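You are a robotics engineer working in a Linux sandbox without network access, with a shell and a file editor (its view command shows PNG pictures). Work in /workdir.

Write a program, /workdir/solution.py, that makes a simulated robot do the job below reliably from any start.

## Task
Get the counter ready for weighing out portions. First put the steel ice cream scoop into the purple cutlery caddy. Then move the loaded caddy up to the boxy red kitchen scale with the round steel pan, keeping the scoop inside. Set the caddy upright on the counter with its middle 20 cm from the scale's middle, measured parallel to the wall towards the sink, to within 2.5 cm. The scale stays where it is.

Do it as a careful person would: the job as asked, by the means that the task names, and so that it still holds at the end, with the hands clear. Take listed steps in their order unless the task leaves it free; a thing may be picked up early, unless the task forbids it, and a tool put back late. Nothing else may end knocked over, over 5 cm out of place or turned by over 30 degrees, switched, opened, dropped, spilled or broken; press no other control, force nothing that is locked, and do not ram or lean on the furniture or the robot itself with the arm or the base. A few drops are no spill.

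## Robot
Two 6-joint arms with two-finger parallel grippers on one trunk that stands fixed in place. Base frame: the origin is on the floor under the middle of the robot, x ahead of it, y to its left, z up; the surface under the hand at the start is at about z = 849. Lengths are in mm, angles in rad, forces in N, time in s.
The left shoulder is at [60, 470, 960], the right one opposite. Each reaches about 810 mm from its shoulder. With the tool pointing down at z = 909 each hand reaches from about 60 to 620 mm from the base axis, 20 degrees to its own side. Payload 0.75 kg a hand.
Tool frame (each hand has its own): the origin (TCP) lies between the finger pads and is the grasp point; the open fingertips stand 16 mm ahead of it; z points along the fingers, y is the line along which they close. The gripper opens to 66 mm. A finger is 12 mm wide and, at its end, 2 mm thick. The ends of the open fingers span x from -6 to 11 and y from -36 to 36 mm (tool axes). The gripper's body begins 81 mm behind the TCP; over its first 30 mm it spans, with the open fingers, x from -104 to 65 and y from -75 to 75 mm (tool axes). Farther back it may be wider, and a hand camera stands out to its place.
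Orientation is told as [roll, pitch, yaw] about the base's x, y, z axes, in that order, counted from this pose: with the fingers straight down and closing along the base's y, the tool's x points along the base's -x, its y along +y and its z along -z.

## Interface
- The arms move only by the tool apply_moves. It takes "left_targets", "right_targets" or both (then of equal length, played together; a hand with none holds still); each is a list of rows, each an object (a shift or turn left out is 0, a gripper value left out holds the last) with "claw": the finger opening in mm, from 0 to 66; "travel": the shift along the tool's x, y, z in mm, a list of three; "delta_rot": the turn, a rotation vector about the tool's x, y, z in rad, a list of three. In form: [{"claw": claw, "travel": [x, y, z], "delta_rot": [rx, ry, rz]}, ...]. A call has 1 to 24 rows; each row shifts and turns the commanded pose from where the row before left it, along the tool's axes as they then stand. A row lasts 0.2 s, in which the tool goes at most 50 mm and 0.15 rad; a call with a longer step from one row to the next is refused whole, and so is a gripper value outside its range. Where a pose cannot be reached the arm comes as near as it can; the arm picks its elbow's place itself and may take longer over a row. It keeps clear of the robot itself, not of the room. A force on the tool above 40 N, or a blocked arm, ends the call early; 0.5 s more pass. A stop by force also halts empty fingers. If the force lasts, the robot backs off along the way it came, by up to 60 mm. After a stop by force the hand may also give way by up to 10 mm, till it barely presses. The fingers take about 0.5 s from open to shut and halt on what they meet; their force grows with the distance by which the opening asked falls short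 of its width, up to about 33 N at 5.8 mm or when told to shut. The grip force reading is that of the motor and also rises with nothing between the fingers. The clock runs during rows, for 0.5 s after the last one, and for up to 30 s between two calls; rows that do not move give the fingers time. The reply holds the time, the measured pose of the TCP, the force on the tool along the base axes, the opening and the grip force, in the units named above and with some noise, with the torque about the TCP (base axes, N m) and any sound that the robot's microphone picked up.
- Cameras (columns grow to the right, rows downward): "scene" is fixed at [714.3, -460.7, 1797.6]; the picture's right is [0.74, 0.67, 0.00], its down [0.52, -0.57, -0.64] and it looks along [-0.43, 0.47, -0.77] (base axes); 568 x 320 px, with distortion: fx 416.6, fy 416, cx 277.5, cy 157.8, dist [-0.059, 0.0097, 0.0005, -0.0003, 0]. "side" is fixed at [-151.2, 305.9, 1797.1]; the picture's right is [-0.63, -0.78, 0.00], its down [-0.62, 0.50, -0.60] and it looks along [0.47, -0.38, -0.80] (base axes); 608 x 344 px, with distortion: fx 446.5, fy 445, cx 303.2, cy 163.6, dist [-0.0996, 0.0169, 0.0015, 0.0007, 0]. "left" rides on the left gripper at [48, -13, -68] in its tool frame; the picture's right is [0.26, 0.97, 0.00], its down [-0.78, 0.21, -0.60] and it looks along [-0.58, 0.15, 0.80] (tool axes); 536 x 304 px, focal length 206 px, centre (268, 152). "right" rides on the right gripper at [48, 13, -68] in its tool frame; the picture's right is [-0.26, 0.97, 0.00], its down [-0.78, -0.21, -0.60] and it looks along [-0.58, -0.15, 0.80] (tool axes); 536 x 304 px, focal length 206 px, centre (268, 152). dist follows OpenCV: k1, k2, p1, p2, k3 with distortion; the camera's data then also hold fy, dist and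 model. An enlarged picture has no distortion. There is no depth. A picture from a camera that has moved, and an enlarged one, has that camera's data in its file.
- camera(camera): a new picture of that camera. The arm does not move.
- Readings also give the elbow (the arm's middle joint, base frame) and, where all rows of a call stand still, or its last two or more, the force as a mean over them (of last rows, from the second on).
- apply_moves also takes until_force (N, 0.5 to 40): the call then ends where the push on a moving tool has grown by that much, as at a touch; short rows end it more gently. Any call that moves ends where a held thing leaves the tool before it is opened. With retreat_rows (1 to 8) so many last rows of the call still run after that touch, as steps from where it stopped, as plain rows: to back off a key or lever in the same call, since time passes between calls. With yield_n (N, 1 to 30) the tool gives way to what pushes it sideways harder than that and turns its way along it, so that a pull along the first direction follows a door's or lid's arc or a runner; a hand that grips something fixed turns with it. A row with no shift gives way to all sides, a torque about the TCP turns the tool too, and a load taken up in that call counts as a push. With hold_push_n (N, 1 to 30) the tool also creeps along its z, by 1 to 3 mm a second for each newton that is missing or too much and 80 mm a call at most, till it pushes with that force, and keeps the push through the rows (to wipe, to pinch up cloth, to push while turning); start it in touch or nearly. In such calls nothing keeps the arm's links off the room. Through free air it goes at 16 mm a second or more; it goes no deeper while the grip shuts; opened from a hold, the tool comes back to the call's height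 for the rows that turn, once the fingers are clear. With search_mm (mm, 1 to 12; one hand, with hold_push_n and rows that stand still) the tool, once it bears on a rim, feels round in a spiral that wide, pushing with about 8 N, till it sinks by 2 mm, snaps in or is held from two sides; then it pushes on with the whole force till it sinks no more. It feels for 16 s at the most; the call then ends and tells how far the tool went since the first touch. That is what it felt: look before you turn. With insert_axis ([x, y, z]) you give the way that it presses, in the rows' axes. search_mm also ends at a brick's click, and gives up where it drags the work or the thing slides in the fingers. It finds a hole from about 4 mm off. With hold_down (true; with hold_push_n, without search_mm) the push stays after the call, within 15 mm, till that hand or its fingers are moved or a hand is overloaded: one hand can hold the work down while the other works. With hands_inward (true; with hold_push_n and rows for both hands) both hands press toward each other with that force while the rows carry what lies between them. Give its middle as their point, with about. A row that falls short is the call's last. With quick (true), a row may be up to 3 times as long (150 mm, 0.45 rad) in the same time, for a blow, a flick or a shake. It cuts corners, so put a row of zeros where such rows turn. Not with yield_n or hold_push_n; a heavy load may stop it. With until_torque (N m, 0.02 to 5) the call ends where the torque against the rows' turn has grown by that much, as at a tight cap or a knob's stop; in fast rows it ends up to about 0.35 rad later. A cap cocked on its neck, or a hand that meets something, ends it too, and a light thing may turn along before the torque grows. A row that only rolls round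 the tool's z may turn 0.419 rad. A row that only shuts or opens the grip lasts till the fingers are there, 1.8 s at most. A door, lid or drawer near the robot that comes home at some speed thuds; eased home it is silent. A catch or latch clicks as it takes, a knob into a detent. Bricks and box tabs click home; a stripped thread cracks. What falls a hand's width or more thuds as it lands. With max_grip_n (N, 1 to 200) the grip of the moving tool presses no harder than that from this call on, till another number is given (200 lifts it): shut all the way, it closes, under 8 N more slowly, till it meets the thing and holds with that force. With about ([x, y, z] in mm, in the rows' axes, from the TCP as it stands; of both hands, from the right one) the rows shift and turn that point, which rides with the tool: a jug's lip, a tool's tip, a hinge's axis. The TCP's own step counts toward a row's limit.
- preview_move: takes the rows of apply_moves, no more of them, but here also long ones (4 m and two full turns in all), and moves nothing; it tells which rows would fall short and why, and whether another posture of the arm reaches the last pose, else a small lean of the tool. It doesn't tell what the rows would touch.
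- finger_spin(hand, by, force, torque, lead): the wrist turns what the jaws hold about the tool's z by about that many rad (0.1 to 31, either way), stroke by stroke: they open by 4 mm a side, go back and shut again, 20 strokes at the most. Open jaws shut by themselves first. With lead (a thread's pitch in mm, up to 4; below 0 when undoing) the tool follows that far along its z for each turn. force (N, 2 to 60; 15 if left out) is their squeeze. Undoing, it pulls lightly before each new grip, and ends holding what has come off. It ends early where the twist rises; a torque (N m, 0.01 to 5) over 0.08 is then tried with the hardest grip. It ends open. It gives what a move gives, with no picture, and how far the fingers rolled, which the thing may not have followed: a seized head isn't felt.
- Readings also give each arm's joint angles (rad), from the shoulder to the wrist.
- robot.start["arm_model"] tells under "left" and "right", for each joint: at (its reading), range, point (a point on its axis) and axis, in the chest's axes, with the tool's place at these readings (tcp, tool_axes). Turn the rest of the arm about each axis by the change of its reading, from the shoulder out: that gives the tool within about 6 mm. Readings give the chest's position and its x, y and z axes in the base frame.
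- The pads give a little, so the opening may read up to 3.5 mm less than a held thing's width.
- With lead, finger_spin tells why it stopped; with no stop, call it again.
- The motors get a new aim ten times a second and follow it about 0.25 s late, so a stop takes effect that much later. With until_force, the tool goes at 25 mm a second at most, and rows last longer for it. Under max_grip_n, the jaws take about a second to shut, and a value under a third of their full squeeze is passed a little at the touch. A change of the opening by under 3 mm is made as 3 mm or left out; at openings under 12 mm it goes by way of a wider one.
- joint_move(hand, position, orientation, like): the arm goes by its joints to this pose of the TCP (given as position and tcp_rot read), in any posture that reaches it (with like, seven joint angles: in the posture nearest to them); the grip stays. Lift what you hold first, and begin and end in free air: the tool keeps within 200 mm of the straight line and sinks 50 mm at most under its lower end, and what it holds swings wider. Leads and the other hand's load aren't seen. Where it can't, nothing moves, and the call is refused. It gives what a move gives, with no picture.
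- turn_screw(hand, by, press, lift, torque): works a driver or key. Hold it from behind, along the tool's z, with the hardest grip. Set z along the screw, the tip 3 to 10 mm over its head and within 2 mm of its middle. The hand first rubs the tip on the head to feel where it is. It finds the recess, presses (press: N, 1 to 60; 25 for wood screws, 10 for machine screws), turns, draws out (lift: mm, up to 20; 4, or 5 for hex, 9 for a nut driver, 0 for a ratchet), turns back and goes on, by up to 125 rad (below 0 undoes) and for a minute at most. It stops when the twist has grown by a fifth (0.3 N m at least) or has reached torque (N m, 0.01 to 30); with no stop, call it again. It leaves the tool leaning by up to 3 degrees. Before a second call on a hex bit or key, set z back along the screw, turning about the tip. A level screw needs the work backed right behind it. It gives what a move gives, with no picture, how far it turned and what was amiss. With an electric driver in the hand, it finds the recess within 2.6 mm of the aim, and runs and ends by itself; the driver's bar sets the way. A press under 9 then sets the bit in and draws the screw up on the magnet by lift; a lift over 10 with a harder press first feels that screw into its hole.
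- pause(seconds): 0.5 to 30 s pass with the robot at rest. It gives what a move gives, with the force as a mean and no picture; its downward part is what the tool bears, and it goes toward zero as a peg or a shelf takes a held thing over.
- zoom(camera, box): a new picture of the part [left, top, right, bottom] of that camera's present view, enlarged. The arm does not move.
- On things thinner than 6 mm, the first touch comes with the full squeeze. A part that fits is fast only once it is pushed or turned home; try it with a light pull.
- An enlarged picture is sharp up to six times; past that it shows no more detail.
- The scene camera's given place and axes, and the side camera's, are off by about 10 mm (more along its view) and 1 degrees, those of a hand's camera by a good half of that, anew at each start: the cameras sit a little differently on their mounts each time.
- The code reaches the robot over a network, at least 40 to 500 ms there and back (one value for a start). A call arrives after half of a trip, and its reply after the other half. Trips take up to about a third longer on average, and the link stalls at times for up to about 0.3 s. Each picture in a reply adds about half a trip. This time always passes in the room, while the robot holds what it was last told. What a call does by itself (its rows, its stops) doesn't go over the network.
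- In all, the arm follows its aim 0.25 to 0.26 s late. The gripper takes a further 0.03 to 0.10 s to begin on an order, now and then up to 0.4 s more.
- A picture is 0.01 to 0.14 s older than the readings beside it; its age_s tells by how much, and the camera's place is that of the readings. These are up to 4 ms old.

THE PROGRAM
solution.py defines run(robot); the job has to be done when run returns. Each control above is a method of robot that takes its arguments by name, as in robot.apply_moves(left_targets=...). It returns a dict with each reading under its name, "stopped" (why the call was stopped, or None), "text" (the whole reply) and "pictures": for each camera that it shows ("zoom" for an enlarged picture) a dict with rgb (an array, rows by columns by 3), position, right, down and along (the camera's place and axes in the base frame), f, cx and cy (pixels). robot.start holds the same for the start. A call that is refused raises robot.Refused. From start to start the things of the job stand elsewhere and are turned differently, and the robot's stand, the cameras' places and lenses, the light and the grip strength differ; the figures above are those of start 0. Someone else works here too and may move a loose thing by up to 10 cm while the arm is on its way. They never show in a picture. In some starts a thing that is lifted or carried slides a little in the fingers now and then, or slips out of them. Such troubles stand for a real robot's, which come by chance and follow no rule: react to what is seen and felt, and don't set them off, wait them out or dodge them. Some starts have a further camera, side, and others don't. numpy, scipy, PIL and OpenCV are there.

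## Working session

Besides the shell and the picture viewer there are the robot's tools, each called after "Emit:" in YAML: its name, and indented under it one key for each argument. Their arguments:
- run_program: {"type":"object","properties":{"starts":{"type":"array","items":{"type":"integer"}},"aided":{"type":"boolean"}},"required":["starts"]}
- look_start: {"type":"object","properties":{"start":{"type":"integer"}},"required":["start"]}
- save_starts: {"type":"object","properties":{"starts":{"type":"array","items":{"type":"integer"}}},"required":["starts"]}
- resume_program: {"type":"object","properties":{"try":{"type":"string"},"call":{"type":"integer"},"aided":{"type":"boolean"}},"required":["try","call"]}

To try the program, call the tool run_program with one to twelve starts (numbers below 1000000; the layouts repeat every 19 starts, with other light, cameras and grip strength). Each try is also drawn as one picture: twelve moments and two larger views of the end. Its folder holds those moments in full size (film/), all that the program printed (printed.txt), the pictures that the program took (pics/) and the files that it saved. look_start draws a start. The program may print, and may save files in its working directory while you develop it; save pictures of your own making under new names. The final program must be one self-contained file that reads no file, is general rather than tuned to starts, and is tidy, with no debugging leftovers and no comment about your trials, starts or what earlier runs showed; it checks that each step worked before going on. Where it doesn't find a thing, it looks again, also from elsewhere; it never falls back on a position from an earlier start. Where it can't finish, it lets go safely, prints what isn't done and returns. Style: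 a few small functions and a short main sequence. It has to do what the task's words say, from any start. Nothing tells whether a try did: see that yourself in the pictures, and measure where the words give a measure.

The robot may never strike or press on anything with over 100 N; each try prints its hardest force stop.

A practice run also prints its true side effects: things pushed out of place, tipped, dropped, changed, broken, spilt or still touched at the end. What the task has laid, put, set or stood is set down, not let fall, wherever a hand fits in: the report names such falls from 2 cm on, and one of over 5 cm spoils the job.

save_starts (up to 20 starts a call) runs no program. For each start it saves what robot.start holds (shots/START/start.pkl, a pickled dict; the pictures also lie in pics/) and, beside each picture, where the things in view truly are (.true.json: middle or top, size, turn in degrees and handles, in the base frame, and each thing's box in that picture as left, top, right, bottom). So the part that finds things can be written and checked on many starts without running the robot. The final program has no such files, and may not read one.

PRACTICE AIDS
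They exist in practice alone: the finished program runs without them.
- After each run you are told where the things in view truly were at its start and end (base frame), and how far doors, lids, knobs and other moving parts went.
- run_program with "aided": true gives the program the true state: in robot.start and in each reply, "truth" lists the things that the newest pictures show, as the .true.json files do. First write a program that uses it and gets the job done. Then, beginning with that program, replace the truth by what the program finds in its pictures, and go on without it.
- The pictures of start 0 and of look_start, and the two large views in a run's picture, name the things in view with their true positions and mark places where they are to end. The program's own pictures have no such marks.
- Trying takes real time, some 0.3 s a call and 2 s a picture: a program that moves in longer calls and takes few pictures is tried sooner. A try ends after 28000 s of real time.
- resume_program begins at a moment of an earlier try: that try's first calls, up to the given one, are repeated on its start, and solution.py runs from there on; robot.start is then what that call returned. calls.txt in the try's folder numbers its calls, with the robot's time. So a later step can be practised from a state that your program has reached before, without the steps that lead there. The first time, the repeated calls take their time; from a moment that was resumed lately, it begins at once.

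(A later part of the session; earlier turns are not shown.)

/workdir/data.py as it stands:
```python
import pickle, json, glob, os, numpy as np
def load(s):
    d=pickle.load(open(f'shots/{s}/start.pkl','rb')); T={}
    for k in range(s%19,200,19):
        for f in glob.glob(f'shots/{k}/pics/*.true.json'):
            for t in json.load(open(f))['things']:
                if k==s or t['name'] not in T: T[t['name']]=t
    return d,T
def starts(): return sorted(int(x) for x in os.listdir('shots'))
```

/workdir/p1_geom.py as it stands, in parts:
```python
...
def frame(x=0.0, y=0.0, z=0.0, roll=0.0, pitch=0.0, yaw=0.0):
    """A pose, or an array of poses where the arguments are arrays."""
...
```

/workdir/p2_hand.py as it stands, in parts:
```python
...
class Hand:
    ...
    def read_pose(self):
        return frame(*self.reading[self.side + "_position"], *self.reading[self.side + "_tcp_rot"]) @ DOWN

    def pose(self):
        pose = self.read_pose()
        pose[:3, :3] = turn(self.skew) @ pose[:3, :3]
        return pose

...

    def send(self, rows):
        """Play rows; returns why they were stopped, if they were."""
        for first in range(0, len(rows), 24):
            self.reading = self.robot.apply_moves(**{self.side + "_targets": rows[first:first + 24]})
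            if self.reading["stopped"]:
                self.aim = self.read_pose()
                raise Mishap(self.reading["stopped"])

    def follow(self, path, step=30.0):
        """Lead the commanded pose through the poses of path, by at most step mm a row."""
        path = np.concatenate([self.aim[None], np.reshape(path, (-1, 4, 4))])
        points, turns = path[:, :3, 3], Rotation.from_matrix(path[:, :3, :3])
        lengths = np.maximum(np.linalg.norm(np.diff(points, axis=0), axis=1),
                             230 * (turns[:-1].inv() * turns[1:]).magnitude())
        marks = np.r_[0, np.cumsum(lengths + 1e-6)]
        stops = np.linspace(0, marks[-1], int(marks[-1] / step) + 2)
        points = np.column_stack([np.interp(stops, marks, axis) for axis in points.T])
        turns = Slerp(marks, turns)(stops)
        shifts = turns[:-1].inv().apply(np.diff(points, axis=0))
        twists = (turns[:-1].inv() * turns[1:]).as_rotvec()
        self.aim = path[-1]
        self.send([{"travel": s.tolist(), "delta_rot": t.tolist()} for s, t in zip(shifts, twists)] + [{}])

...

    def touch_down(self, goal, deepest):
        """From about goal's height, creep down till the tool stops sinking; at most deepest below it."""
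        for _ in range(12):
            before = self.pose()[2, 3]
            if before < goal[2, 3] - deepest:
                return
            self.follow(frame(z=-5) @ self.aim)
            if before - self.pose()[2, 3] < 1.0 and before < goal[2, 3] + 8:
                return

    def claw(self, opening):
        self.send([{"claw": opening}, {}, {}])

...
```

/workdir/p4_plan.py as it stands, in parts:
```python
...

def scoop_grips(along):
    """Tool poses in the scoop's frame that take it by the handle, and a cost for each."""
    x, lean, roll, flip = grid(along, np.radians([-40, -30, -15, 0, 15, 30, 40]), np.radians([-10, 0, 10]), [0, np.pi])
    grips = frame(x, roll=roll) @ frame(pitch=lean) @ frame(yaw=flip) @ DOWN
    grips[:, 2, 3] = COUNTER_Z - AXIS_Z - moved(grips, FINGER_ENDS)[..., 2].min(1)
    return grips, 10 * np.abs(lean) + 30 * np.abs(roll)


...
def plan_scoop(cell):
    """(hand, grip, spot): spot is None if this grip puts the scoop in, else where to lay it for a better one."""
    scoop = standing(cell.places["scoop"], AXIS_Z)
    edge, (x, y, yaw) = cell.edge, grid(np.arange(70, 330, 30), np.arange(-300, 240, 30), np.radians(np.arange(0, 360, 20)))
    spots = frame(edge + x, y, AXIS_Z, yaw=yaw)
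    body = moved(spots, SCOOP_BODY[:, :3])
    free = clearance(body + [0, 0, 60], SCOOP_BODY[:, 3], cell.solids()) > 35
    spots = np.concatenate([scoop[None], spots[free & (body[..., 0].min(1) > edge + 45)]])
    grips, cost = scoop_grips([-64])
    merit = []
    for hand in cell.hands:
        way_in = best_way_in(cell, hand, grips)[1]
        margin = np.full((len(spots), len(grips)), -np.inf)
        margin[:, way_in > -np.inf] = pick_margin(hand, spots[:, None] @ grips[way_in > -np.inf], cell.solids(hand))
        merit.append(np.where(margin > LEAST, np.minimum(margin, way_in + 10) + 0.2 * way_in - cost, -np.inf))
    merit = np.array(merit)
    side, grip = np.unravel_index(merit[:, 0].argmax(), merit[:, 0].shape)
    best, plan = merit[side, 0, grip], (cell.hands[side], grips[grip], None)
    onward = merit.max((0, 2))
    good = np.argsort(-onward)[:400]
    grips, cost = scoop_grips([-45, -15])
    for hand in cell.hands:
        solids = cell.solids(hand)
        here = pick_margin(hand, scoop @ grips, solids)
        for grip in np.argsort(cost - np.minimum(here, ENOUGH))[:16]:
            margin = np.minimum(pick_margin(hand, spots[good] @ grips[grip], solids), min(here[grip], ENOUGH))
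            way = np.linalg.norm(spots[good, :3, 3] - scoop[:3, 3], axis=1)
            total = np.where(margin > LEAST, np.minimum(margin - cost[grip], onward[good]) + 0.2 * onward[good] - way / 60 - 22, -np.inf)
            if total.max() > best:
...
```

Emit:
run_program:
  starts: [0,4]
  aided: true

```text
start 0: the program ran to its end; ended at 77 s after 51 calls; force stops 0; side effects: purple caddy is still touched; purple caddy does not stay where it was left; ice cream scoop does not stay where it was left; picture: runs/006_start0/film.png
truly, at the start (base frame, mm): ice cream scoop middle [374.0, 267.0, 862.0], turned 11.0 degrees; purple cutlery caddy middle [336.0, 29.0, 915.0], turned 0.0 degrees; tiled counter top [540.0, -500.0, 850.0], turned 0.0 degrees; scale pan middle [420.0, -384.0, 1047.0], slid to -0.0 (shut -2.0, open 16.0); dial scale middle [420.0, -388.0, 934.0], turned 0.0 degrees
truly, at the end (base frame, mm): ice cream scoop middle [307.0, 50.0, 943.0], turned 27.0 degrees; purple cutlery caddy middle [339.0, 50.0, 924.0], turned -2.0 degrees; scale pan middle [420.0, -384.0, 1047.0], slid to -0.0 (shut -2.0, open 16.0); dial scale middle [420.0, -388.0, 934.0], turned 0.0 degrees
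truly, parts that move: scale pan slides from -2 (shut) to 16 (open) mm: -0 at the start, -0 to -0 on the way, -0 at the end; drainer cover turns from 0 (shut) to 112 (open) degrees: -0 at the start, -0 to -0 on the way, -0 at the end; scale needle turns from 0 (shut) to 350 (open) degrees: 0 at the start, 0 to 0 on the way, 0 at the end
Traceback (most recent call last):
  File "solution.py", line 684, in run
    h=cell.nearest(cell.places['caddy']); cell.look_at(h,outline_of(cell,'caddy'),1.2); note('look loaded',h)
                                          ~~~~~~~~~~~~^^^^^^^^^^^^^^^^^^^^^^^^^^^^^^^^
  File "solution.py", line 519, in look_at
    self.go(hand, view_pose(self, hand, points, steepness))
    ~~~~~~~^^^^^^^^^^^^^^^^^^^^^^^^^^^^^^^^^^^^^^^^^^^^^^^^
  File "solution.py", line 509, in go
    hand.swing(tool, self.solids(hand) + self.arm_solids(self.other(hand)), extra, step)
    ~~~~~~~~~~^^^^^^^^^^^^^^^^^^^^^^^^^^^^^^^^^^^^^^^^^^^^^^^^^^^^^^^^^^^^^^^^^^^^^^^^^^
  File "solution.py", line 217, in swing
    self.follow(tools[best, 1:], step)
    ~~~~~~~~~~~^^^^^^^^^^^^^^^^^^^^^^^
  File "solution.py", line 189, in follow
    self.send([{"travel": s.tolist(), "delta_rot": t.tolist()} for s, t in zip(shifts, twists)] + [{}])
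    ~~~~~~~~~^^^^^^^^^^^^^^^^^^^^^^^^^^^^^^^^^^^^^^^^^^^^^^^^^^^^^^^^^^^^^^^^^^^^^^^^^^^^^^^^^^^^^^^^^^
  File "solution.py", line 171, in send
    self.reading = self.robot.apply_moves(**{self.side + "_targets": rows[first:first + 24]})
                   ~~~~~~~~~~~~~~~~~~~~~~^^^^^^^^^^^^^^^^^^^^^^^^^^^^^^^^^^^^^^^^^^^^^^^^^^^^
  File "solution.py", line 634, in f
    res=getattr(s.r,n)(**k); NCALL[0]+=1; s.take(res)
Refused: row 9 steps farther than a row can; nothing moved

start 4: the program ran to its end; ended at 179 s after 124 calls; force stops 0; side effects: none; picture: runs/006_start4/film.png
truly, at the start (base frame, mm): ice cream scoop middle [619.0, 123.0, 862.0], turned 145.0 degrees; purple cutlery caddy middle [598.0, -142.0, 915.0], turned 0.0 degrees; drainer cover middle [639.0, 478.0, 1071.0], turned to -0.0 degrees (shut 0.0, open 112.0); scale pan middle [542.0, -442.0, 1047.0], slid to -0.0 (shut -2.0, open 16.0); blue dish cloth middle [689.0, 468.0, 1112.0], its own corners [[559.0, 328.0, 1038.0], [845.0, 328.0, 1127.0], [845.0, 605.0, 1125.0], [560.0, 604.0, 1042.0]], 86% lying open; dial scale middle [542.0, -446.0, 934.0], turned 0.0 degrees
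truly, at the end (base frame, mm): ice cream scoop middle [515.0, -210.0, 944.0], turned -32.0 degrees; purple cutlery caddy middle [541.0, -245.0, 915.0], turned -19.0 degrees; scale pan middle [542.0, -442.0, 1047.0], slid to -0.0 (shut -2.0, open 16.0); dial scale middle [542.0, -446.0, 934.0], turned 0.0 degrees; drainer cover middle [639.0, 478.0, 1071.0], turned to -0.0 degrees (shut 0.0, open 112.0)
truly, parts that move: drainer cover turns from 0 (shut) to 112 (open) degrees: -0 at the start, -0 to -0 on the way, -0 at the end; scale pan slides from -2 (shut) to 16 (open) mm: -0 at the start, -0 to -0 on the way, -0 at the end
Traceback (most recent call last):
  File "solution.py", line 684, in run
    h=cell.nearest(cell.places['caddy']); cell.look_at(h,outline_of(cell,'caddy'),1.2); note('look loaded',h)
                                          ~~~~~~~~~~~~^^^^^^^^^^^^^^^^^^^^^^^^^^^^^^^^
  File "solution.py", line 519, in look_at
    self.go(hand, view_pose(self, hand, points, steepness))
    ~~~~~~~^^^^^^^^^^^^^^^^^^^^^^^^^^^^^^^^^^^^^^^^^^^^^^^^
  File "solution.py", line 509, in go
    hand.swing(tool, self.solids(hand) + self.arm_solids(self.other(hand)), extra, step)
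    ~~~~~~~~~~^^^^^^^^^^^^^^^^^^^^^^^^^^^^^^^^^^^^^^^^^^^^^^^^^^^^^^^^^^^^^^^^^^^^^^^^^^
  File "solution.py", line 217, in swing
    self.follow(tools[best, 1:], step)
    ~~~~~~~~~~~^^^^^^^^^^^^^^^^^^^^^^^
  File "solution.py", line 189, in follow
    self.send([{"travel": s.tolist(), "delta_rot": t.tolist()} for s, t in zip(shifts, twists)] + [{}])
    ~~~~~~~~~^^^^^^^^^^^^^^^^^^^^^^^^^^^^^^^^^^^^^^^^^^^^^^^^^^^^^^^^^^^^^^^^^^^^^^^^^^^^^^^^^^^^^^^^^^
  File "solution.py", line 171, in send
    self.reading = self.robot.apply_moves(**{self.side + "_targets": rows[first:first + 24]})
                   ~~~~~~~~~~~~~~~~~~~~~~^^^^^^^^^^^^^^^^^^^^^^^^^^^^^^^^^^^^^^^^^^^^^^^^^^^^
  File "solution.py", line 634, in f
    res=getattr(s.r,n)(**k); NCALL[0]+=1; s.take(res)
Refused: row 8 steps farther than a row can; nothing moved
```

```bash
cd /workdir; cat runs/006_start0/log.txt; echo; cat runs/006_start4/log.txt
```

```text
  2 park         l p[250,380,1191] lag[0,0,1] sk[1.7,-0.3,1.3] F12 w66.0/0 scoop [374,267,862] y11.0 t0 z[849,875] in tool [42,-16,367] | caddy [336,29,915] y0.0 t0
  4 park         r p[252,-380,1189] lag[2,0,-1] sk[2.1,0.4,2.4] F14 w66.0/0 scoop [374,267,862] y11.0 t0 z[849,875] in tool [-235,388,579] | caddy [336,29,915] y0.0 t0
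  6 cloth        l p[250,472,1196] lag[0,2,-4] sk[1.9,-1,1.5] F7 w66.0/0 scoop [374,267,862] y11.0 t0 z[849,875] in tool [90,-214,340] | caddy [336,29,915] y0.0 t0
  9 look scale   r p[193,-525,1140] lag[1,-2,1] sk[1.4,-3.9,1.7] F13 w66.0/0 scoop [374,267,862] y11.0 t0 z[849,875] in tool [-302,598,537] | caddy [336,29,915] y0.0 t0
plan left ([-64.0, 0.0, 5.0], [0.26, 0.0, -0.97], [-0.97, 0.0, -0.26]) None 2.0
 12 look caddy   l p[231,219,1230] lag[-3,3,-2] sk[0.3,-1.3,1.5] F16 w66.0/0 scoop [374,267,862] y11.0 t0 z[849,875] in tool [98,136,361] | caddy [336,29,915] y0.0 t0
 14 look scoop   l p[363,322,1089] lag[-2,0,7] sk[2.3,-0.9,0.5] F4 w66.0/0 scoop [374,267,862] y11.0 t0 z[849,875] in tool [-22,-7,233] | caddy [336,29,915] y0.0 t0
 17 hover scoop  l p[296,250,925] lag[0,-2,5] sk[-1.3,-0.7,-1.5] F6 w66.0/0 scoop [374,267,862] y11.0 t0 z[849,875] in tool [-62,8,81] | caddy [336,29,915] y0.0 t0
 23 down         l p[313,252,866] lag[2,-3,13] sk[-1.3,-0.7,-1.5] F31 w50.0/0 scoop [374,267,862] y11.0 t0 z[849,875] in tool [-59,4,21] | caddy [336,29,915] y0.0 t0
 24 shut         l p[314,246,866] lag[3,-9,13] sk[-1.3,-0.7,-1.5] F22 w26.0/33 scoop [379,253,862] y12.0 t1 z[849,875] in tool [-61,-6,21] | caddy [336,29,915] y0.0 t0
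 25 lifted       l p[290,262,913] lag[-1,2,-9] sk[-1.3,-0.7,-1.5] F11 w26.0/33 scoop [355,272,908] y13.0 t4 z[892,925] in tool [-63,-4,20] | caddy [336,29,915] y0.0 t0
 26 watch before r p[248,-381,1189] lag[-1,-1,-1] sk[2.2,0.5,2.5] F14 w66.0/0 scoop [355,272,908] y13.0 t4 z[892,925] in tool [-256,398,542] | caddy [336,29,915] y0.0 t0
 32 watch        r p[248,-381,1189] lag[-1,-1,-1] sk[2.2,0.5,2.5] F14 w66.0/0 scoop [330,24,1091] y96.0 t88 z[995,1186] in tool [-213,238,280] | caddy [336,29,915] y0.0 t0
 32 above caddy  l p[337,33,1162] lag[0,0,-6] sk[-1.3,-0.7,-1.5] F8 w26.0/34 scoop [330,24,1091] y96.0 t88 z[995,1186] in tool [-66,7,28] | caddy [336,29,915] y0.0 t0
 47 watch in     r p[248,-381,1189] lag[-1,-1,-1] sk[2.2,0.5,2.5] F14 w66.0/0 scoop [327,19,946] y77.0 t84 z[850,1042] in tool [-124,232,395] | caddy [336,30,915] y0.0 t0
 47 in           l p[339,26,1010] lag[1,-9,55] sk[-1.3,-0.7,-1.5] F34 w26.0/33 scoop [327,19,946] y77.0 t84 z[850,1042] in tool [-62,13,16] | caddy [336,30,915] y0.0 t0
 48 let go       l p[344,30,1002] lag[6,-4,47] sk[-1.3,-0.7,-1.5] F32 w44.5/0 scoop [326,10,944] y79.0 t77 z[847,1040] in tool [-54,18,29] | caddy [336,31,916] y0.0 t1
 50 back         l p[338,85,994] lag[2,-4,-7] sk[-1.3,-0.7,-1.5] F15 w66.0/0 scoop [307,51,943] y27.0 t82 z[845,1041] in tool [-40,30,46] | caddy [339,50,924] y-2.0 t15
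   MOVED caddy 21.213203435596427

  2 park         l p[251,382,1190] lag[1,2,0] sk[-1.1,0.5,-2.6] F15 w65.9/0 scoop [619,123,862] y145.0 t0 z[849,875] in tool [-184,61,522] | caddy [598,-142,915] y0.0 t0
  4 park         r p[250,-380,1190] lag[0,0,0] sk[-3.8,-4.6,1.2] F14 w65.9/0 scoop [619,123,862] y145.0 t0 z[849,875] in tool [-315,166,608] | caddy [598,-142,915] y0.0 t0
  6 cloth        l p[251,470,1195] lag[1,0,-5] sk[-0.7,0.8,-2.5] F8 w65.9/0 scoop [619,123,862] y145.0 t0 z[849,875] in tool [-139,-327,490] | caddy [598,-142,915] y0.0 t0
  9 look scale   r p[226,-559,1108] lag[-3,0,1] sk[-3.5,-1.9,3.1] F7 w65.9/0 scoop [619,123,862] y145.0 t0 z[849,875] in tool [-326,511,560] | caddy [598,-142,915] y0.0 t0
plan left ([-15.0, 0.0, 6.0], [-0.64, 0.0, -0.77], [0.77, -0.0, -0.64]) [[458.0, 0.5], [90.0, 0.9]] 0.7
 12 look scoop   l p[497,175,1028] lag[0,4,-3] sk[-0.1,1.8,-1.3] F24 w65.9/0 scoop [619,123,862] y145.0 t0 z[849,875] in tool [-75,-11,198] | caddy [598,-142,915] y0.0 t0
 18 hover scoop  l p[598,137,907] lag[-2,4,-33] sk[1.1,0.7,-1.1] F10 w65.9/0 scoop [589,174,862] y145.0 t1 z[849,875] in tool [51,24,17] | caddy [598,-142,915] y0.0 t0
   MOVED scoop 59.16924876994806
MISHAP moved
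plan left ([-15.0, 0.0, 8.0], [-0.26, -0.17, -0.95], [0.97, -0.04, -0.25]) [[488.0, 0.8], [90.0, 0.6]] 0.7
 22 look scoop   l p[468,211,1066] lag[3,-4,-19] sk[0.2,-2.4,-1.9] F10 w65.9/0 scoop [589,174,862] y145.0 t1 z[849,875] in tool [-47,-7,235] | caddy [598,-142,915] y0.0 t0
 24 hover scoop  l p[582,166,925] lag[0,0,-3] sk[-1,0.4,-2.1] F33 w65.9/0 scoop [589,174,862] y145.0 t1 z[849,875] in tool [15,0,62] | caddy [598,-142,915] y0.0 t0
 28 down         l p[604,165,874] lag[0,1,1] sk[-1,0.4,-2.1] F8 w51.9/0 scoop [589,174,862] y145.0 t1 z[849,875] in tool [20,-3,6] | caddy [598,-142,915] y0.0 t0
 29 shut         l p[604,165,873] lag[0,1,1] sk[-1,0.4,-2.1] F23 w24.4/33 scoop [592,178,862] y148.0 t8 z[846,878] in tool [20,2,7] | caddy [598,-142,915] y0.0 t0
 30 lifted       l p[580,169,907] lag[0,3,-29] sk[-1,0.4,-2.1] F9 w24.4/32 scoop [568,183,896] y147.0 t8 z[877,915] in tool [20,3,7] | caddy [598,-142,915] y0.0 t0
 32 above spot   l p[482,99,929] lag[1,1,-25] sk[-1,0.4,-2.1] F34 w23.8/32 scoop [493,110,920] y40.0 t14 z[892,947] in tool [17,-3,4] | caddy [598,-142,915] y0.0 t0
 39 laid         l p[478,78,868] lag[5,-1,14] sk[-1,0.4,-2.1] F20 w22.3/33 scoop [488,90,863] y42.0 t21 z[842,884] in tool [16,-4,0] | caddy [598,-142,915] y0.0 t0
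 42 let go       l p[475,106,895] lag[-2,2,-25] sk[-1,0.4,-2.1] F10 w65.9/0 scoop [486,93,862] y42.0 t1 z[849,875] in tool [10,13,33] | caddy [598,-142,915] y0.0 t0
   MOVED scoop 131.03434664239754
plan right ([-64.0, 0.0, 6.0], [0.5, 0.0, -0.87], [-0.87, 0.0, -0.5]) None 0.8
 45 look caddy   r p[234,-264,1247] lag[-3,-2,0] sk[-0.2,-6.2,3.2] F17 w65.9/0 scoop [486,93,862] y42.0 t1 z[849,875] in tool [24,265,518] | caddy [598,-142,915] y0.0 t0
 47 look scoop   r p[367,-20,1029] lag[-2,-4,1] sk[-0.5,-6.1,5.2] F21 w65.9/0 scoop [486,93,862] y42.0 t1 z[849,875] in tool [-43,14,229] | caddy [598,-142,915] y0.0 t0
 50 hover scoop  r p[418,33,921] lag[-1,-2,1] sk[-0.2,-6.1,4.9] F23 w65.9/0 scoop [486,93,862] y42.0 t1 z[849,875] in tool [-49,-1,97] | caddy [598,-142,915] y0.0 t0
 58 down         r p[441,54,862] lag[1,2,15] sk[-0.2,-6.1,4.9] F20 w51.8/0 scoop [486,99,862] y40.0 t0 z[849,875] in tool [-55,4,33] | caddy [598,-142,915] y0.0 t0
 59 shut         r p[442,55,862] lag[2,4,14] sk[-0.2,-6.1,4.9] F13 w26.3/33 scoop [479,108,862] y39.0 t6 z[847,878] in tool [-54,14,33] | caddy [598,-142,915] y0.0 t0
   STOP stopped in row 7 (right hand): the held thing left the tool; the commanded pose is now the measured one [1.7, -1.3, 1.5] [2.7, 3.7, 1.2]
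MISHAP stopped in row 7 (right hand): the held thing left the tool; the commanded pose is now the measured one
   MOVED scoop 31.016124838541646
plan right ([-64.0, 0.0, 6.0], [0.5, 0.0, -0.87], [-0.87, 0.0, -0.5]) None 0.8
 64 look caddy   r p[234,-261,1247] lag[-3,0,0] sk[-0.1,-6.1,3.3] F16 w65.9/0 scoop [457,82,862] y41.0 t1 z[849,875] in tool [47,256,497] | caddy [598,-142,915] y0.0 t0
 66 look scoop   r p[348,-28,1034] lag[1,-2,4] sk[0.1,-6,4.4] F22 w65.9/0 scoop [457,82,862] y41.0 t1 z[849,875] in tool [-68,15,220] | caddy [598,-142,915] y0.0 t0
 70 hover scoop  r p[386,20,920] lag[-1,-1,6] sk[-0.4,-5.9,5.3] F13 w65.9/0 scoop [457,82,862] y41.0 t1 z[849,875] in tool [-54,-1,97] | caddy [598,-142,915] y0.0 t0
 77 down         r p[414,44,862] lag[3,3,16] sk[-0.4,-5.9,5.3] F9 w51.9/0 scoop [456,87,862] y39.0 t1 z[849,875] in tool [-51,5,31] | caddy [598,-142,915] y0.0 t0
 78 shut         r p[417,44,862] lag[5,2,16] sk[-0.4,-5.9,5.3] F7 w26.3/32 scoop [451,95,862] y39.0 t4 z[848,877] in tool [-51,16,31] | caddy [598,-142,915] y0.0 t0
 79 lifted       r p[379,14,897] lag[2,-2,-16] sk[-0.4,-5.9,5.3] F25 w26.2/33 scoop [415,64,896] y40.0 t4 z[879,913] in tool [-53,15,28] | caddy [598,-142,915] y0.0 t0
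 80 watch before l p[253,378,1188] lag[3,-2,-2] sk[-0.5,0.5,-2.3] F14 w65.9/0 scoop [415,64,896] y40.0 t4 z[879,913] in tool [-108,-119,429] | caddy [598,-142,915] y0.0 t0
 85 watch        l p[253,378,1188] lag[3,-2,-2] sk[-1.1,0.4,-2.5] F14 w65.9/0 scoop [571,-127,1118] y-21.0 t101 z[1021,1215] in tool [-432,-154,388] | caddy [598,-142,915] y0.0 t0
 85 above caddy  r p[566,-140,1162] lag[-1,-4,2] sk[-0.4,-5.9,5.3] F29 w26.0/33 scoop [571,-127,1118] y-21.0 t101 z[1021,1215] in tool [-40,-14,19] | caddy [598,-142,915] y0.0 t0
 92 watch in     l p[253,378,1188] lag[3,-2,-2] sk[-0.6,0.5,-2.3] F14 w65.9/0 scoop [582,-117,949] y-20.0 t100 z[852,1046] in tool [-341,-140,524] | caddy [598,-140,915] y-1.0 t0
 92 in           r p[579,-140,999] lag[0,1,10] sk[-0.4,-5.9,5.3] F7 w26.0/33 scoop [582,-117,949] y-20.0 t100 z[852,1046] in tool [-46,-23,19] | caddy [598,-140,915] y-1.0 t0
 93 let go       r p[579,-140,998] lag[0,0,9] sk[-0.4,-5.9,5.3] F5 w44.9/0 scoop [561,-114,944] y-14.0 t112 z[849,1039] in tool [-57,-27,0] | caddy [597,-139,915] y0.0 t0
 95 back         r p[529,-142,1020] lag[2,0,-12] sk[-0.4,-5.9,5.3] F20 w65.9/0 scoop [561,-114,944] y-14.0 t112 z[849,1039] in tool [-60,-30,55] | caddy [597,-139,915] y0.0 t0
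 97 look loaded  r p[234,-261,1241] lag[-2,-1,-6] sk[-0.2,-6.1,3.3] F9 w65.9/0 scoop [561,-114,944] y-14.0 t112 z[849,1039] in tool [-38,39,462] | caddy [597,-139,915] y0.0 t0
plan right ([-66.0, -12.0, 967.0], [0.0, 0.34, -0.94], [-0.0, -0.94, -0.34]) [ 5.42e+02 -2.42e+02 -3.50e-01] 0.1
100 hover caddy  r p[531,-170,1024] lag[0,0,4] sk[-2.7,-4.8,3.4] F36 w65.9/0 scoop [561,-114,944] y-14.0 t112 z[849,1039] in tool [-30,-31,92] | caddy [597,-139,915] y0.0 t0
105 at wall      r p[530,-151,966] lag[0,-1,-21] sk[-2.7,-4.8,3.4] F9 w44.0/0 scoop [561,-114,944] y-14.0 t112 z[849,1039] in tool [-27,-31,33] | caddy [597,-139,915] y0.0 t0
107 pinched      r p[530,-151,967] lag[0,-1,-20] sk[-2.7,-4.8,3.4] F5 w2.0/33 scoop [558,-114,945] y-13.0 t112 z[850,1039] in tool [-27,-28,33] | caddy [594,-139,916] y0.0 t0
108 lifted       r p[532,-150,1000] lag[1,-1,-15] sk[-2.7,-4.8,3.4] F12 w2.0/33 scoop [560,-114,978] y-13.0 t112 z[883,1072] in tool [-27,-28,33] | caddy [596,-139,949] y0.0 t1
112 carried      r p[476,-231,997] lag[1,0,-13] sk[-2.7,-4.8,3.4] F24 w2.0/33 scoop [513,-208,977] y-32.0 t112 z[882,1071] in tool [-25,-26,31] | caddy [539,-243,948] y-19.0 t1
120 set          r p[478,-231,964] lag[3,0,13] sk[-2.7,-4.8,3.4] F17 w2.1/33 scoop [514,-208,945] y-32.0 t113 z[850,1039] in tool [-24,-25,31] | caddy [541,-243,917] y-19.0 t1
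123 let go       r p[463,-255,1000] lag[-1,-2,-12] sk[-2.7,-4.8,3.4] F9 w65.9/0 scoop [515,-210,944] y-32.0 t112 z[849,1039] in tool [-37,-33,73] | caddy [541,-245,915] y-19.0 t0
```

View /workdir/runs/006_start0/film.png

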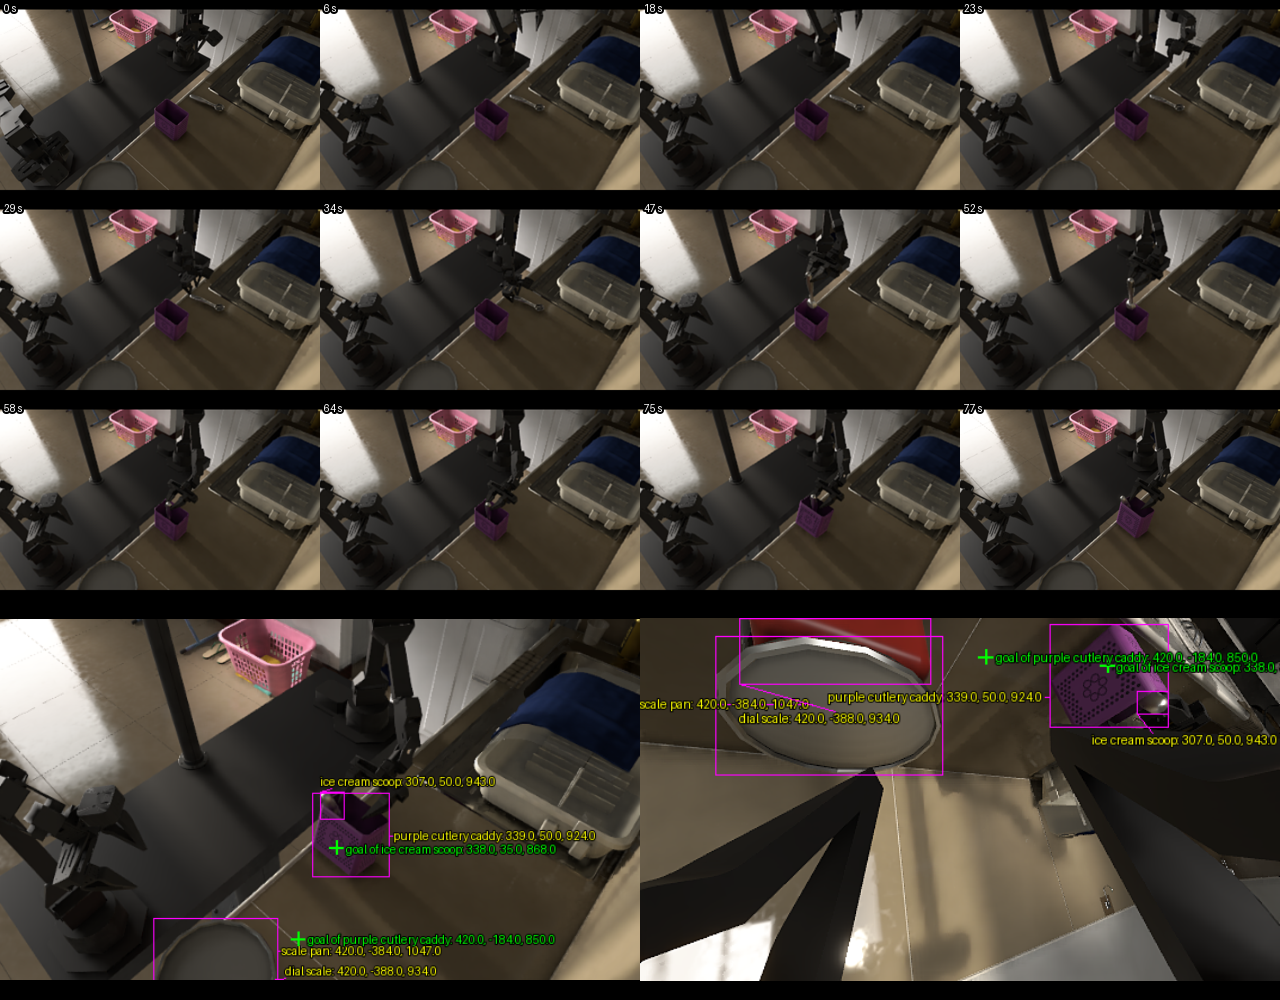

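```bash
cd /workdir; sed -n 30,37p runs/006_start0/calls.txt | cut -c1-200; cat > solution.py <<'E'
import numpy as np, pickle
from scipy.spatial.transform import Rotation as R
from PIL import Image
def run(robot):
    r=robot.start
    def show(tag,r): print(tag,r['t'],r['left_position'],r['left_contact_force'],r['stopped'],[ (t['centre'],t['tilt']) for t in r.get('truth',[]) if 'scoop' in t['name']][:1])
    def Rm(r): return R.from_euler('xyz',r['left_tcp_rot']).as_matrix()@np.diag([-1,1,-1.])
    p=robot.camera(camera='left'); Image.fromarray(p['pictures']['left']['rgb']).save('a0.png')
    r=robot.pause(seconds=.5); show('start',r)
    d=Rm(r).T@[0,0,-1]
    r=robot.apply_moves(left_targets=[{'travel':(d*15).tolist()}]*8+[{}]); show('down',r)
    p=robot.camera(camera='left'); Image.fromarray(p['pictures']['left']['rgb']).save('a1.png')
    for k in range(5):
        r=robot.apply_moves(left_targets=[{}]*6,hold_push_n=2,insert_axis=d.tolist()); show('push',r)
        if k in(0,4): print(r['text'][:420])
    r=robot.apply_moves(left_targets=[{}]*3); show('still',r)
    r=robot.apply_moves(left_targets=[{'claw':45},{},{}]); show('open',r)
    p=robot.camera(camera='left'); Image.fromarray(p['pictures']['left']['rgb']).save('a2.png')
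    r=robot.apply_moves(left_targets=[{'travel':(-d*15).tolist()}]*2+[{}]); show('up30',r)
E
```

```text
30 50.6 s apply_moves
31 51.7 s apply_moves
32 52.0 s camera
33 54.4 s apply_moves
34 56.3 s apply_moves
35 57.5 s apply_moves
36 58.6 s apply_moves
37 59.8 s apply_moves
```

Emit:
resume_program:
  try: "006_start0"
  call: 32
  aided: true

```text
start 0: the program ran to its end; ended at 72 s after 13 calls; force stops 0; side effects: none; picture: runs/007_start0/film.png
truly, at the start (base frame, mm): ice cream scoop middle [374.0, 267.0, 862.0], turned 11.0 degrees; purple cutlery caddy middle [336.0, 29.0, 915.0], turned 0.0 degrees; tiled counter top [540.0, -500.0, 850.0], turned 0.0 degrees; scale pan middle [420.0, -384.0, 1047.0], slid to -0.0 (shut -2.0, open 16.0); dial scale middle [420.0, -388.0, 934.0], turned 0.0 degrees
truly, at the end (base frame, mm): ice cream scoop middle [303.0, 8.0, 937.0], turned 29.0 degrees; purple cutlery caddy middle [334.0, 28.0, 915.0], turned -1.0 degrees; scale pan middle [420.0, -384.0, 1047.0], slid to -0.0 (shut -2.0, open 16.0); dial scale middle [420.0, -388.0, 934.0], turned 0.0 degrees
truly, parts that move: scale pan slides from -2 (shut) to 16 (open) mm: -0 at the start, -0 to -0 on the way, -0 at the end; drainer cover turns from 0 (shut) to 112 (open) degrees: -0 at the start, -0 to -0 on the way, -0 at the end
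start 53.9 [336.7, 33.1, 1162.5] [-0.2, 1.5, -2.3] None [([330.0, 24.0, 1091.0], 88)]
down 56.5 [337.6, 32.2, 1053.5] [0.7, -0.5, 5.6] None [([330.0, 22.0, 978.0], 89)]
push 58.9 [337.3, 32.4, 1041.5] [0.2, -0.6, 5.5] None [([329.0, 22.0, 966.0], 89)]
t: 58.9
left_position: [337.3, 32.4, 1041.5]
left_tcp_rot: [-0.019, 1.297, 1.586]
left_contact_force: [0.2, -0.6, 5.5]
left_mean force: [0.72, -1.27, 4.63]
left_moment: [0.29, -0.1, 0.23]
left_width: 26.0
left_finger_force: 32.8
left_joint angles: [0.737, 0.159, 0.0, 1.939, 1.721, 0.771, 1.084]
left_elbow: [138.9, 398.0, 1246.8]
right_position: [250.7, -380.8, 1191.6]
right_tcp_rot: [-0.007, -0.602, 0.709]
right_cont
push 60.9 [338.0, 31.5, 1029.4] [1.7, -1.1, 4.9] None [([329.0, 21.0, 954.0], 89)]
push 62.9 [338.2, 31.2, 1023.2] [2.5, -2.5, 7.4] None [([329.0, 21.0, 948.0], 90)]
push 64.8 [338.1, 31.2, 1023.2] [-2.6, 0.6, 4.5] None [([329.0, 21.0, 948.0], 90)]
push 66.8 [338.3, 31.0, 1023.1] [0.1, -1.7, 5.5] None [([329.0, 20.0, 948.0], 90)]
t: 66.8
left_position: [338.3, 31.0, 1023.1]
left_tcp_rot: [-0.025, 1.309, 1.581]
left_contact_force: [0.1, -1.7, 5.5]
left_mean force: [-0.07, 0.37, 7.12]
left_moment: [0.25, -0.18, 0.23]
left_width: 26.0
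left_finger_force: 32.9
left_joint angles: [0.738, 0.199, 0.0, 1.965, 1.805, 0.789, 0.981]
left_elbow: [147.0, 390.9, 1242.2]
right_position: [250.8, -380.8, 1191.5]
right_tcp_rot: [-0.007, -0.602, 0.709]
right_con
still 68.1 [338.2, 31.0, 1023.1] [0.6, -1.0, 6.7] None [([329.0, 20.0, 948.0], 89)]
open 69.7 [337.2, 31.6, 1021.3] [2.3, -0.1, 3.9] None [([303.0, 8.0, 937.0], 72)]
up30 71.6 [336.6, 31.4, 1027.2] [1.8, 0.0, -9.3] None [([303.0, 8.0, 937.0], 72)]
```

```bash
cd /workdir; python -c "
from PIL import Image
ims=[Image.open(f'runs/007_start0/a{i}.png') for i in range(3)]
W=Image.new('RGB',(536*2,304*2))
for i,m in enumerate(ims): W.paste(m,((i%2)*536,(i//2)*304))
W.save('v/a.png')"; cat viz.py | head -40
```

```text
import numpy as np, cv2, pickle
def proj(pic,P):
    P=np.asarray(P,float); M=np.array([pic['right'],pic['down'],pic['along']])
    c=(P-pic['position'])@M.T; x=c[...,:2]/np.maximum(c[...,2:],1)
    if 'dist' in pic:
        k1,k2,p1,p2,k3=pic['dist']; r=(x**2).sum(-1,keepdims=True); a,b=x[...,:1],x[...,1:]
        x=x*(1+k1*r+k2*r*r)+np.concatenate([2*p1*a*b+p2*(r+2*a*a),p1*(r+2*b*b)+2*p2*a*b],-1)
    return x*[pic['f'],pic.get('fy',pic['f'])]+[pic['cx'],pic['cy']]
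def poly(im,pic,P,col,closed=True,k=1):
    cv2.polylines(im,[np.round(((proj(pic,P)+0.0)*k-0.5)*8).astype(np.int32)],closed,col,1,cv2.LINE_AA,3)
def box(im,pic,c,s,yaw,col,k=1):
    a=np.radians(yaw);R=np.array([[np.cos(a),-np.sin(a),0],[np.sin(a),np.cos(a),0],[0,0,1]])
    S=np.array([[1,1],[1,-1],[-1,-1],[-1,1]])
    lo=np.c_[S,-np.ones(4)]*np.array(s)/2@R.T+c; hi=np.c_[S,np.ones(4)]*np.array(s)/2@R.T+c
    poly(im,pic,lo,col,k=k);poly(im,pic,hi,col,k=k)
    for a,b in zip(lo,hi): poly(im,pic,[a,b],col,k=k)
def overlay(pic,T,k=1):
    im=cv2.resize(pic['rgb'],None,fx=k,fy=k).copy()
    for n in('purple cutlery caddy','dial scale','ice cream scoop'):
        if n in T: box(im,pic,T[n]['centre'],T[n]['size'],T[n]['yaw'],(0,255,0),k)
    return im
def sheet(ims,cols,out,size=None):
    if size: ims=[cv2.resize(i,size,interpolation=cv2.INTER_AREA) for i in ims]
    ims=list(ims)+[np.zeros_like(ims[0])]*(-len(ims)%cols)
    cv2.imwrite(out,np.vstack([np.hstack(ims[i:i+cols]) for i in range(0,len(ims),cols)])[:,:,::-1])
```

View /workdir/v/a.png

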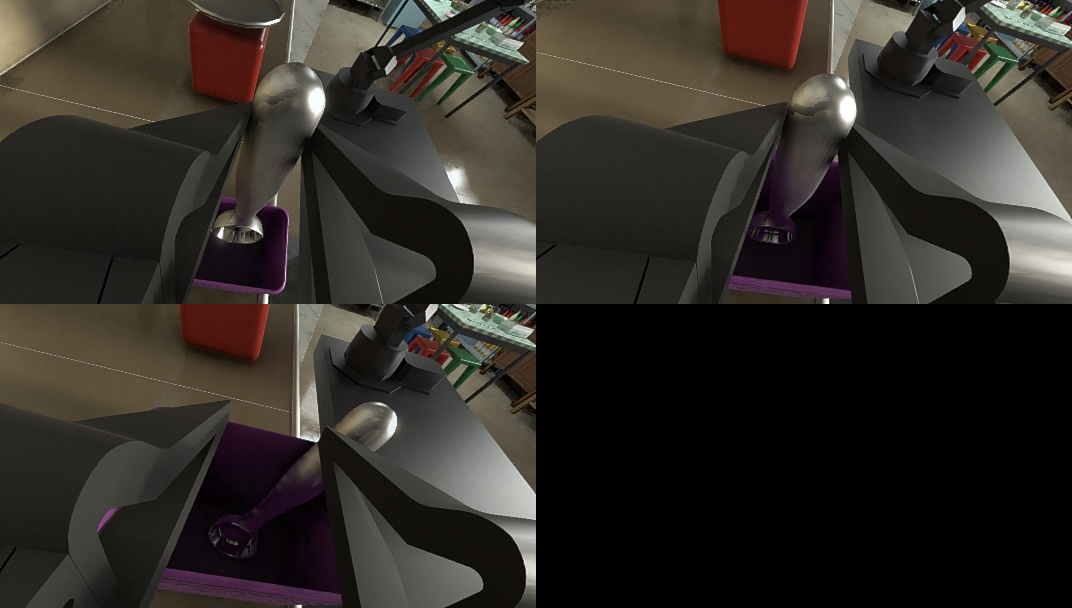

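```bash
cd /workdir; cat t5.py; python - <<'E'
import re
s=open('p2_hand.py').read()
s=s.replace("230 * (turns","250 * (turns")
a=s.index("    def touch_down"); b=s.index("    def claw")
s=s[:a]+'''    def touch_down(self, goal):
        """From just above goal, creep down till the tool or its load bears lightly on something."""
        down = -self.read_pose()[2, :3]
        for calls in range(8):
            before = self.pose()[2, 3]
            self.send([{}] * 6, hold_push_n=2, insert_axis=down.tolist())
            sunk = before - self.pose()[2, 3]
            self.aim = frame(z=-sunk) @ self.aim
            if sunk < 2 and calls or before - sunk < goal[2, 3] - 25:
                break
        self.aim = frame(z=-6) @ self.aim

'''+s[b:]
s=s.replace('''    def send(self, rows):
        """Play rows; returns why they were stopped, if they were."""''','''    def send(self, rows, **options):''')
s=s.replace('''rows[first:first + 24]})''','''rows[first:first + 24]}, **options)''')
open('p2_hand.py','w').write(s)
s=open('p4_plan.py').read()
s=s.replace('''def scoop_grips(along):
''','''def scoop_grips(along, flips):
''').replace("np.radians([-10, 0, 10]), [0, np.pi])","np.radians([-10, 0, 10]), flips)")
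s=s.replace("scoop_grips([-64])","scoop_grips([-64], [0])").replace("scoop_grips([-45, -15])","scoop_grips([-45, -15], [0, np.pi])")
open('p4_plan.py','w').write(s)
E
python t5.py 2>&1 | cut -c1-220
```

```text
import sys,time
from data import *
from solution import *
OX={0:0,1:0,2:50,3:0,4:100,5:100,6:50,7:50,8:100,9:0,10:0,11:50,12:100,13:50,14:50,15:50,16:100,17:50,18:50}
class Rb: pass
for s in range(19):
    d,T=load(s); r=Rb(); r.start=d; cell=Cell(r); TRUE.clear(); TRUE.update(T)
    for n in NAMES:
        if NAMES[n] in T: cell.places[n]=true_place(n)
    cell.places.setdefault('cloth',np.array([589+OX[s],518,0.])); cell.places.setdefault('scale',np.array([520,-520,0.])); cell.edge=258+OX[s]
    t=time.time()
    try:
        hand,grip,spot=plan_scoop(cell); out=[hand.side,describe(grip)[1:],None if spot is None else np.round(spot[:2,[3,0]],1).tolist(),round(time.time()-t,1)]
        if spot is not None:
            cell.places['scoop']=np.r_[spot[:2,3],np.arctan2(spot[1,0],spot[0,0])]; hand,grip,spot=plan_scoop(cell); out+=['\n      then',hand.side,describe(grip)[1],spot is None]
        w,m=best_way_in(cell,hand,grip[None]); out+=['in',np.round(w[0,0,:3,2],2),round(m[0]),'pick',pick_margin(hand,(standing(cell.places['scoop'],AXIS_Z)@grip)[None],cell.solids(hand)).round()]
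    except Mishap as e: out=[e]
    print(s,*out); t=time.time()
    hand,grip,place=plan_caddy(cell,cell.places['scale'][:2]+GOAL_OFFSET); print('      caddy',hand.side,describe(grip)[:2],place.round(2)-np.r_[cell.places['scale'][:2]+GOAL_OFFSET,0],round(time.time()-t,1))
Traceback (most recent call last):
  File "/workdir/t5.py", line 7, in <module>
    d,T=load(s); r=Rb(); r.start=d; cell=Cell(r); TRUE.clear(); TRUE.update(T)
                                         ^^^^
NameError: name 'Cell' is not defined
```

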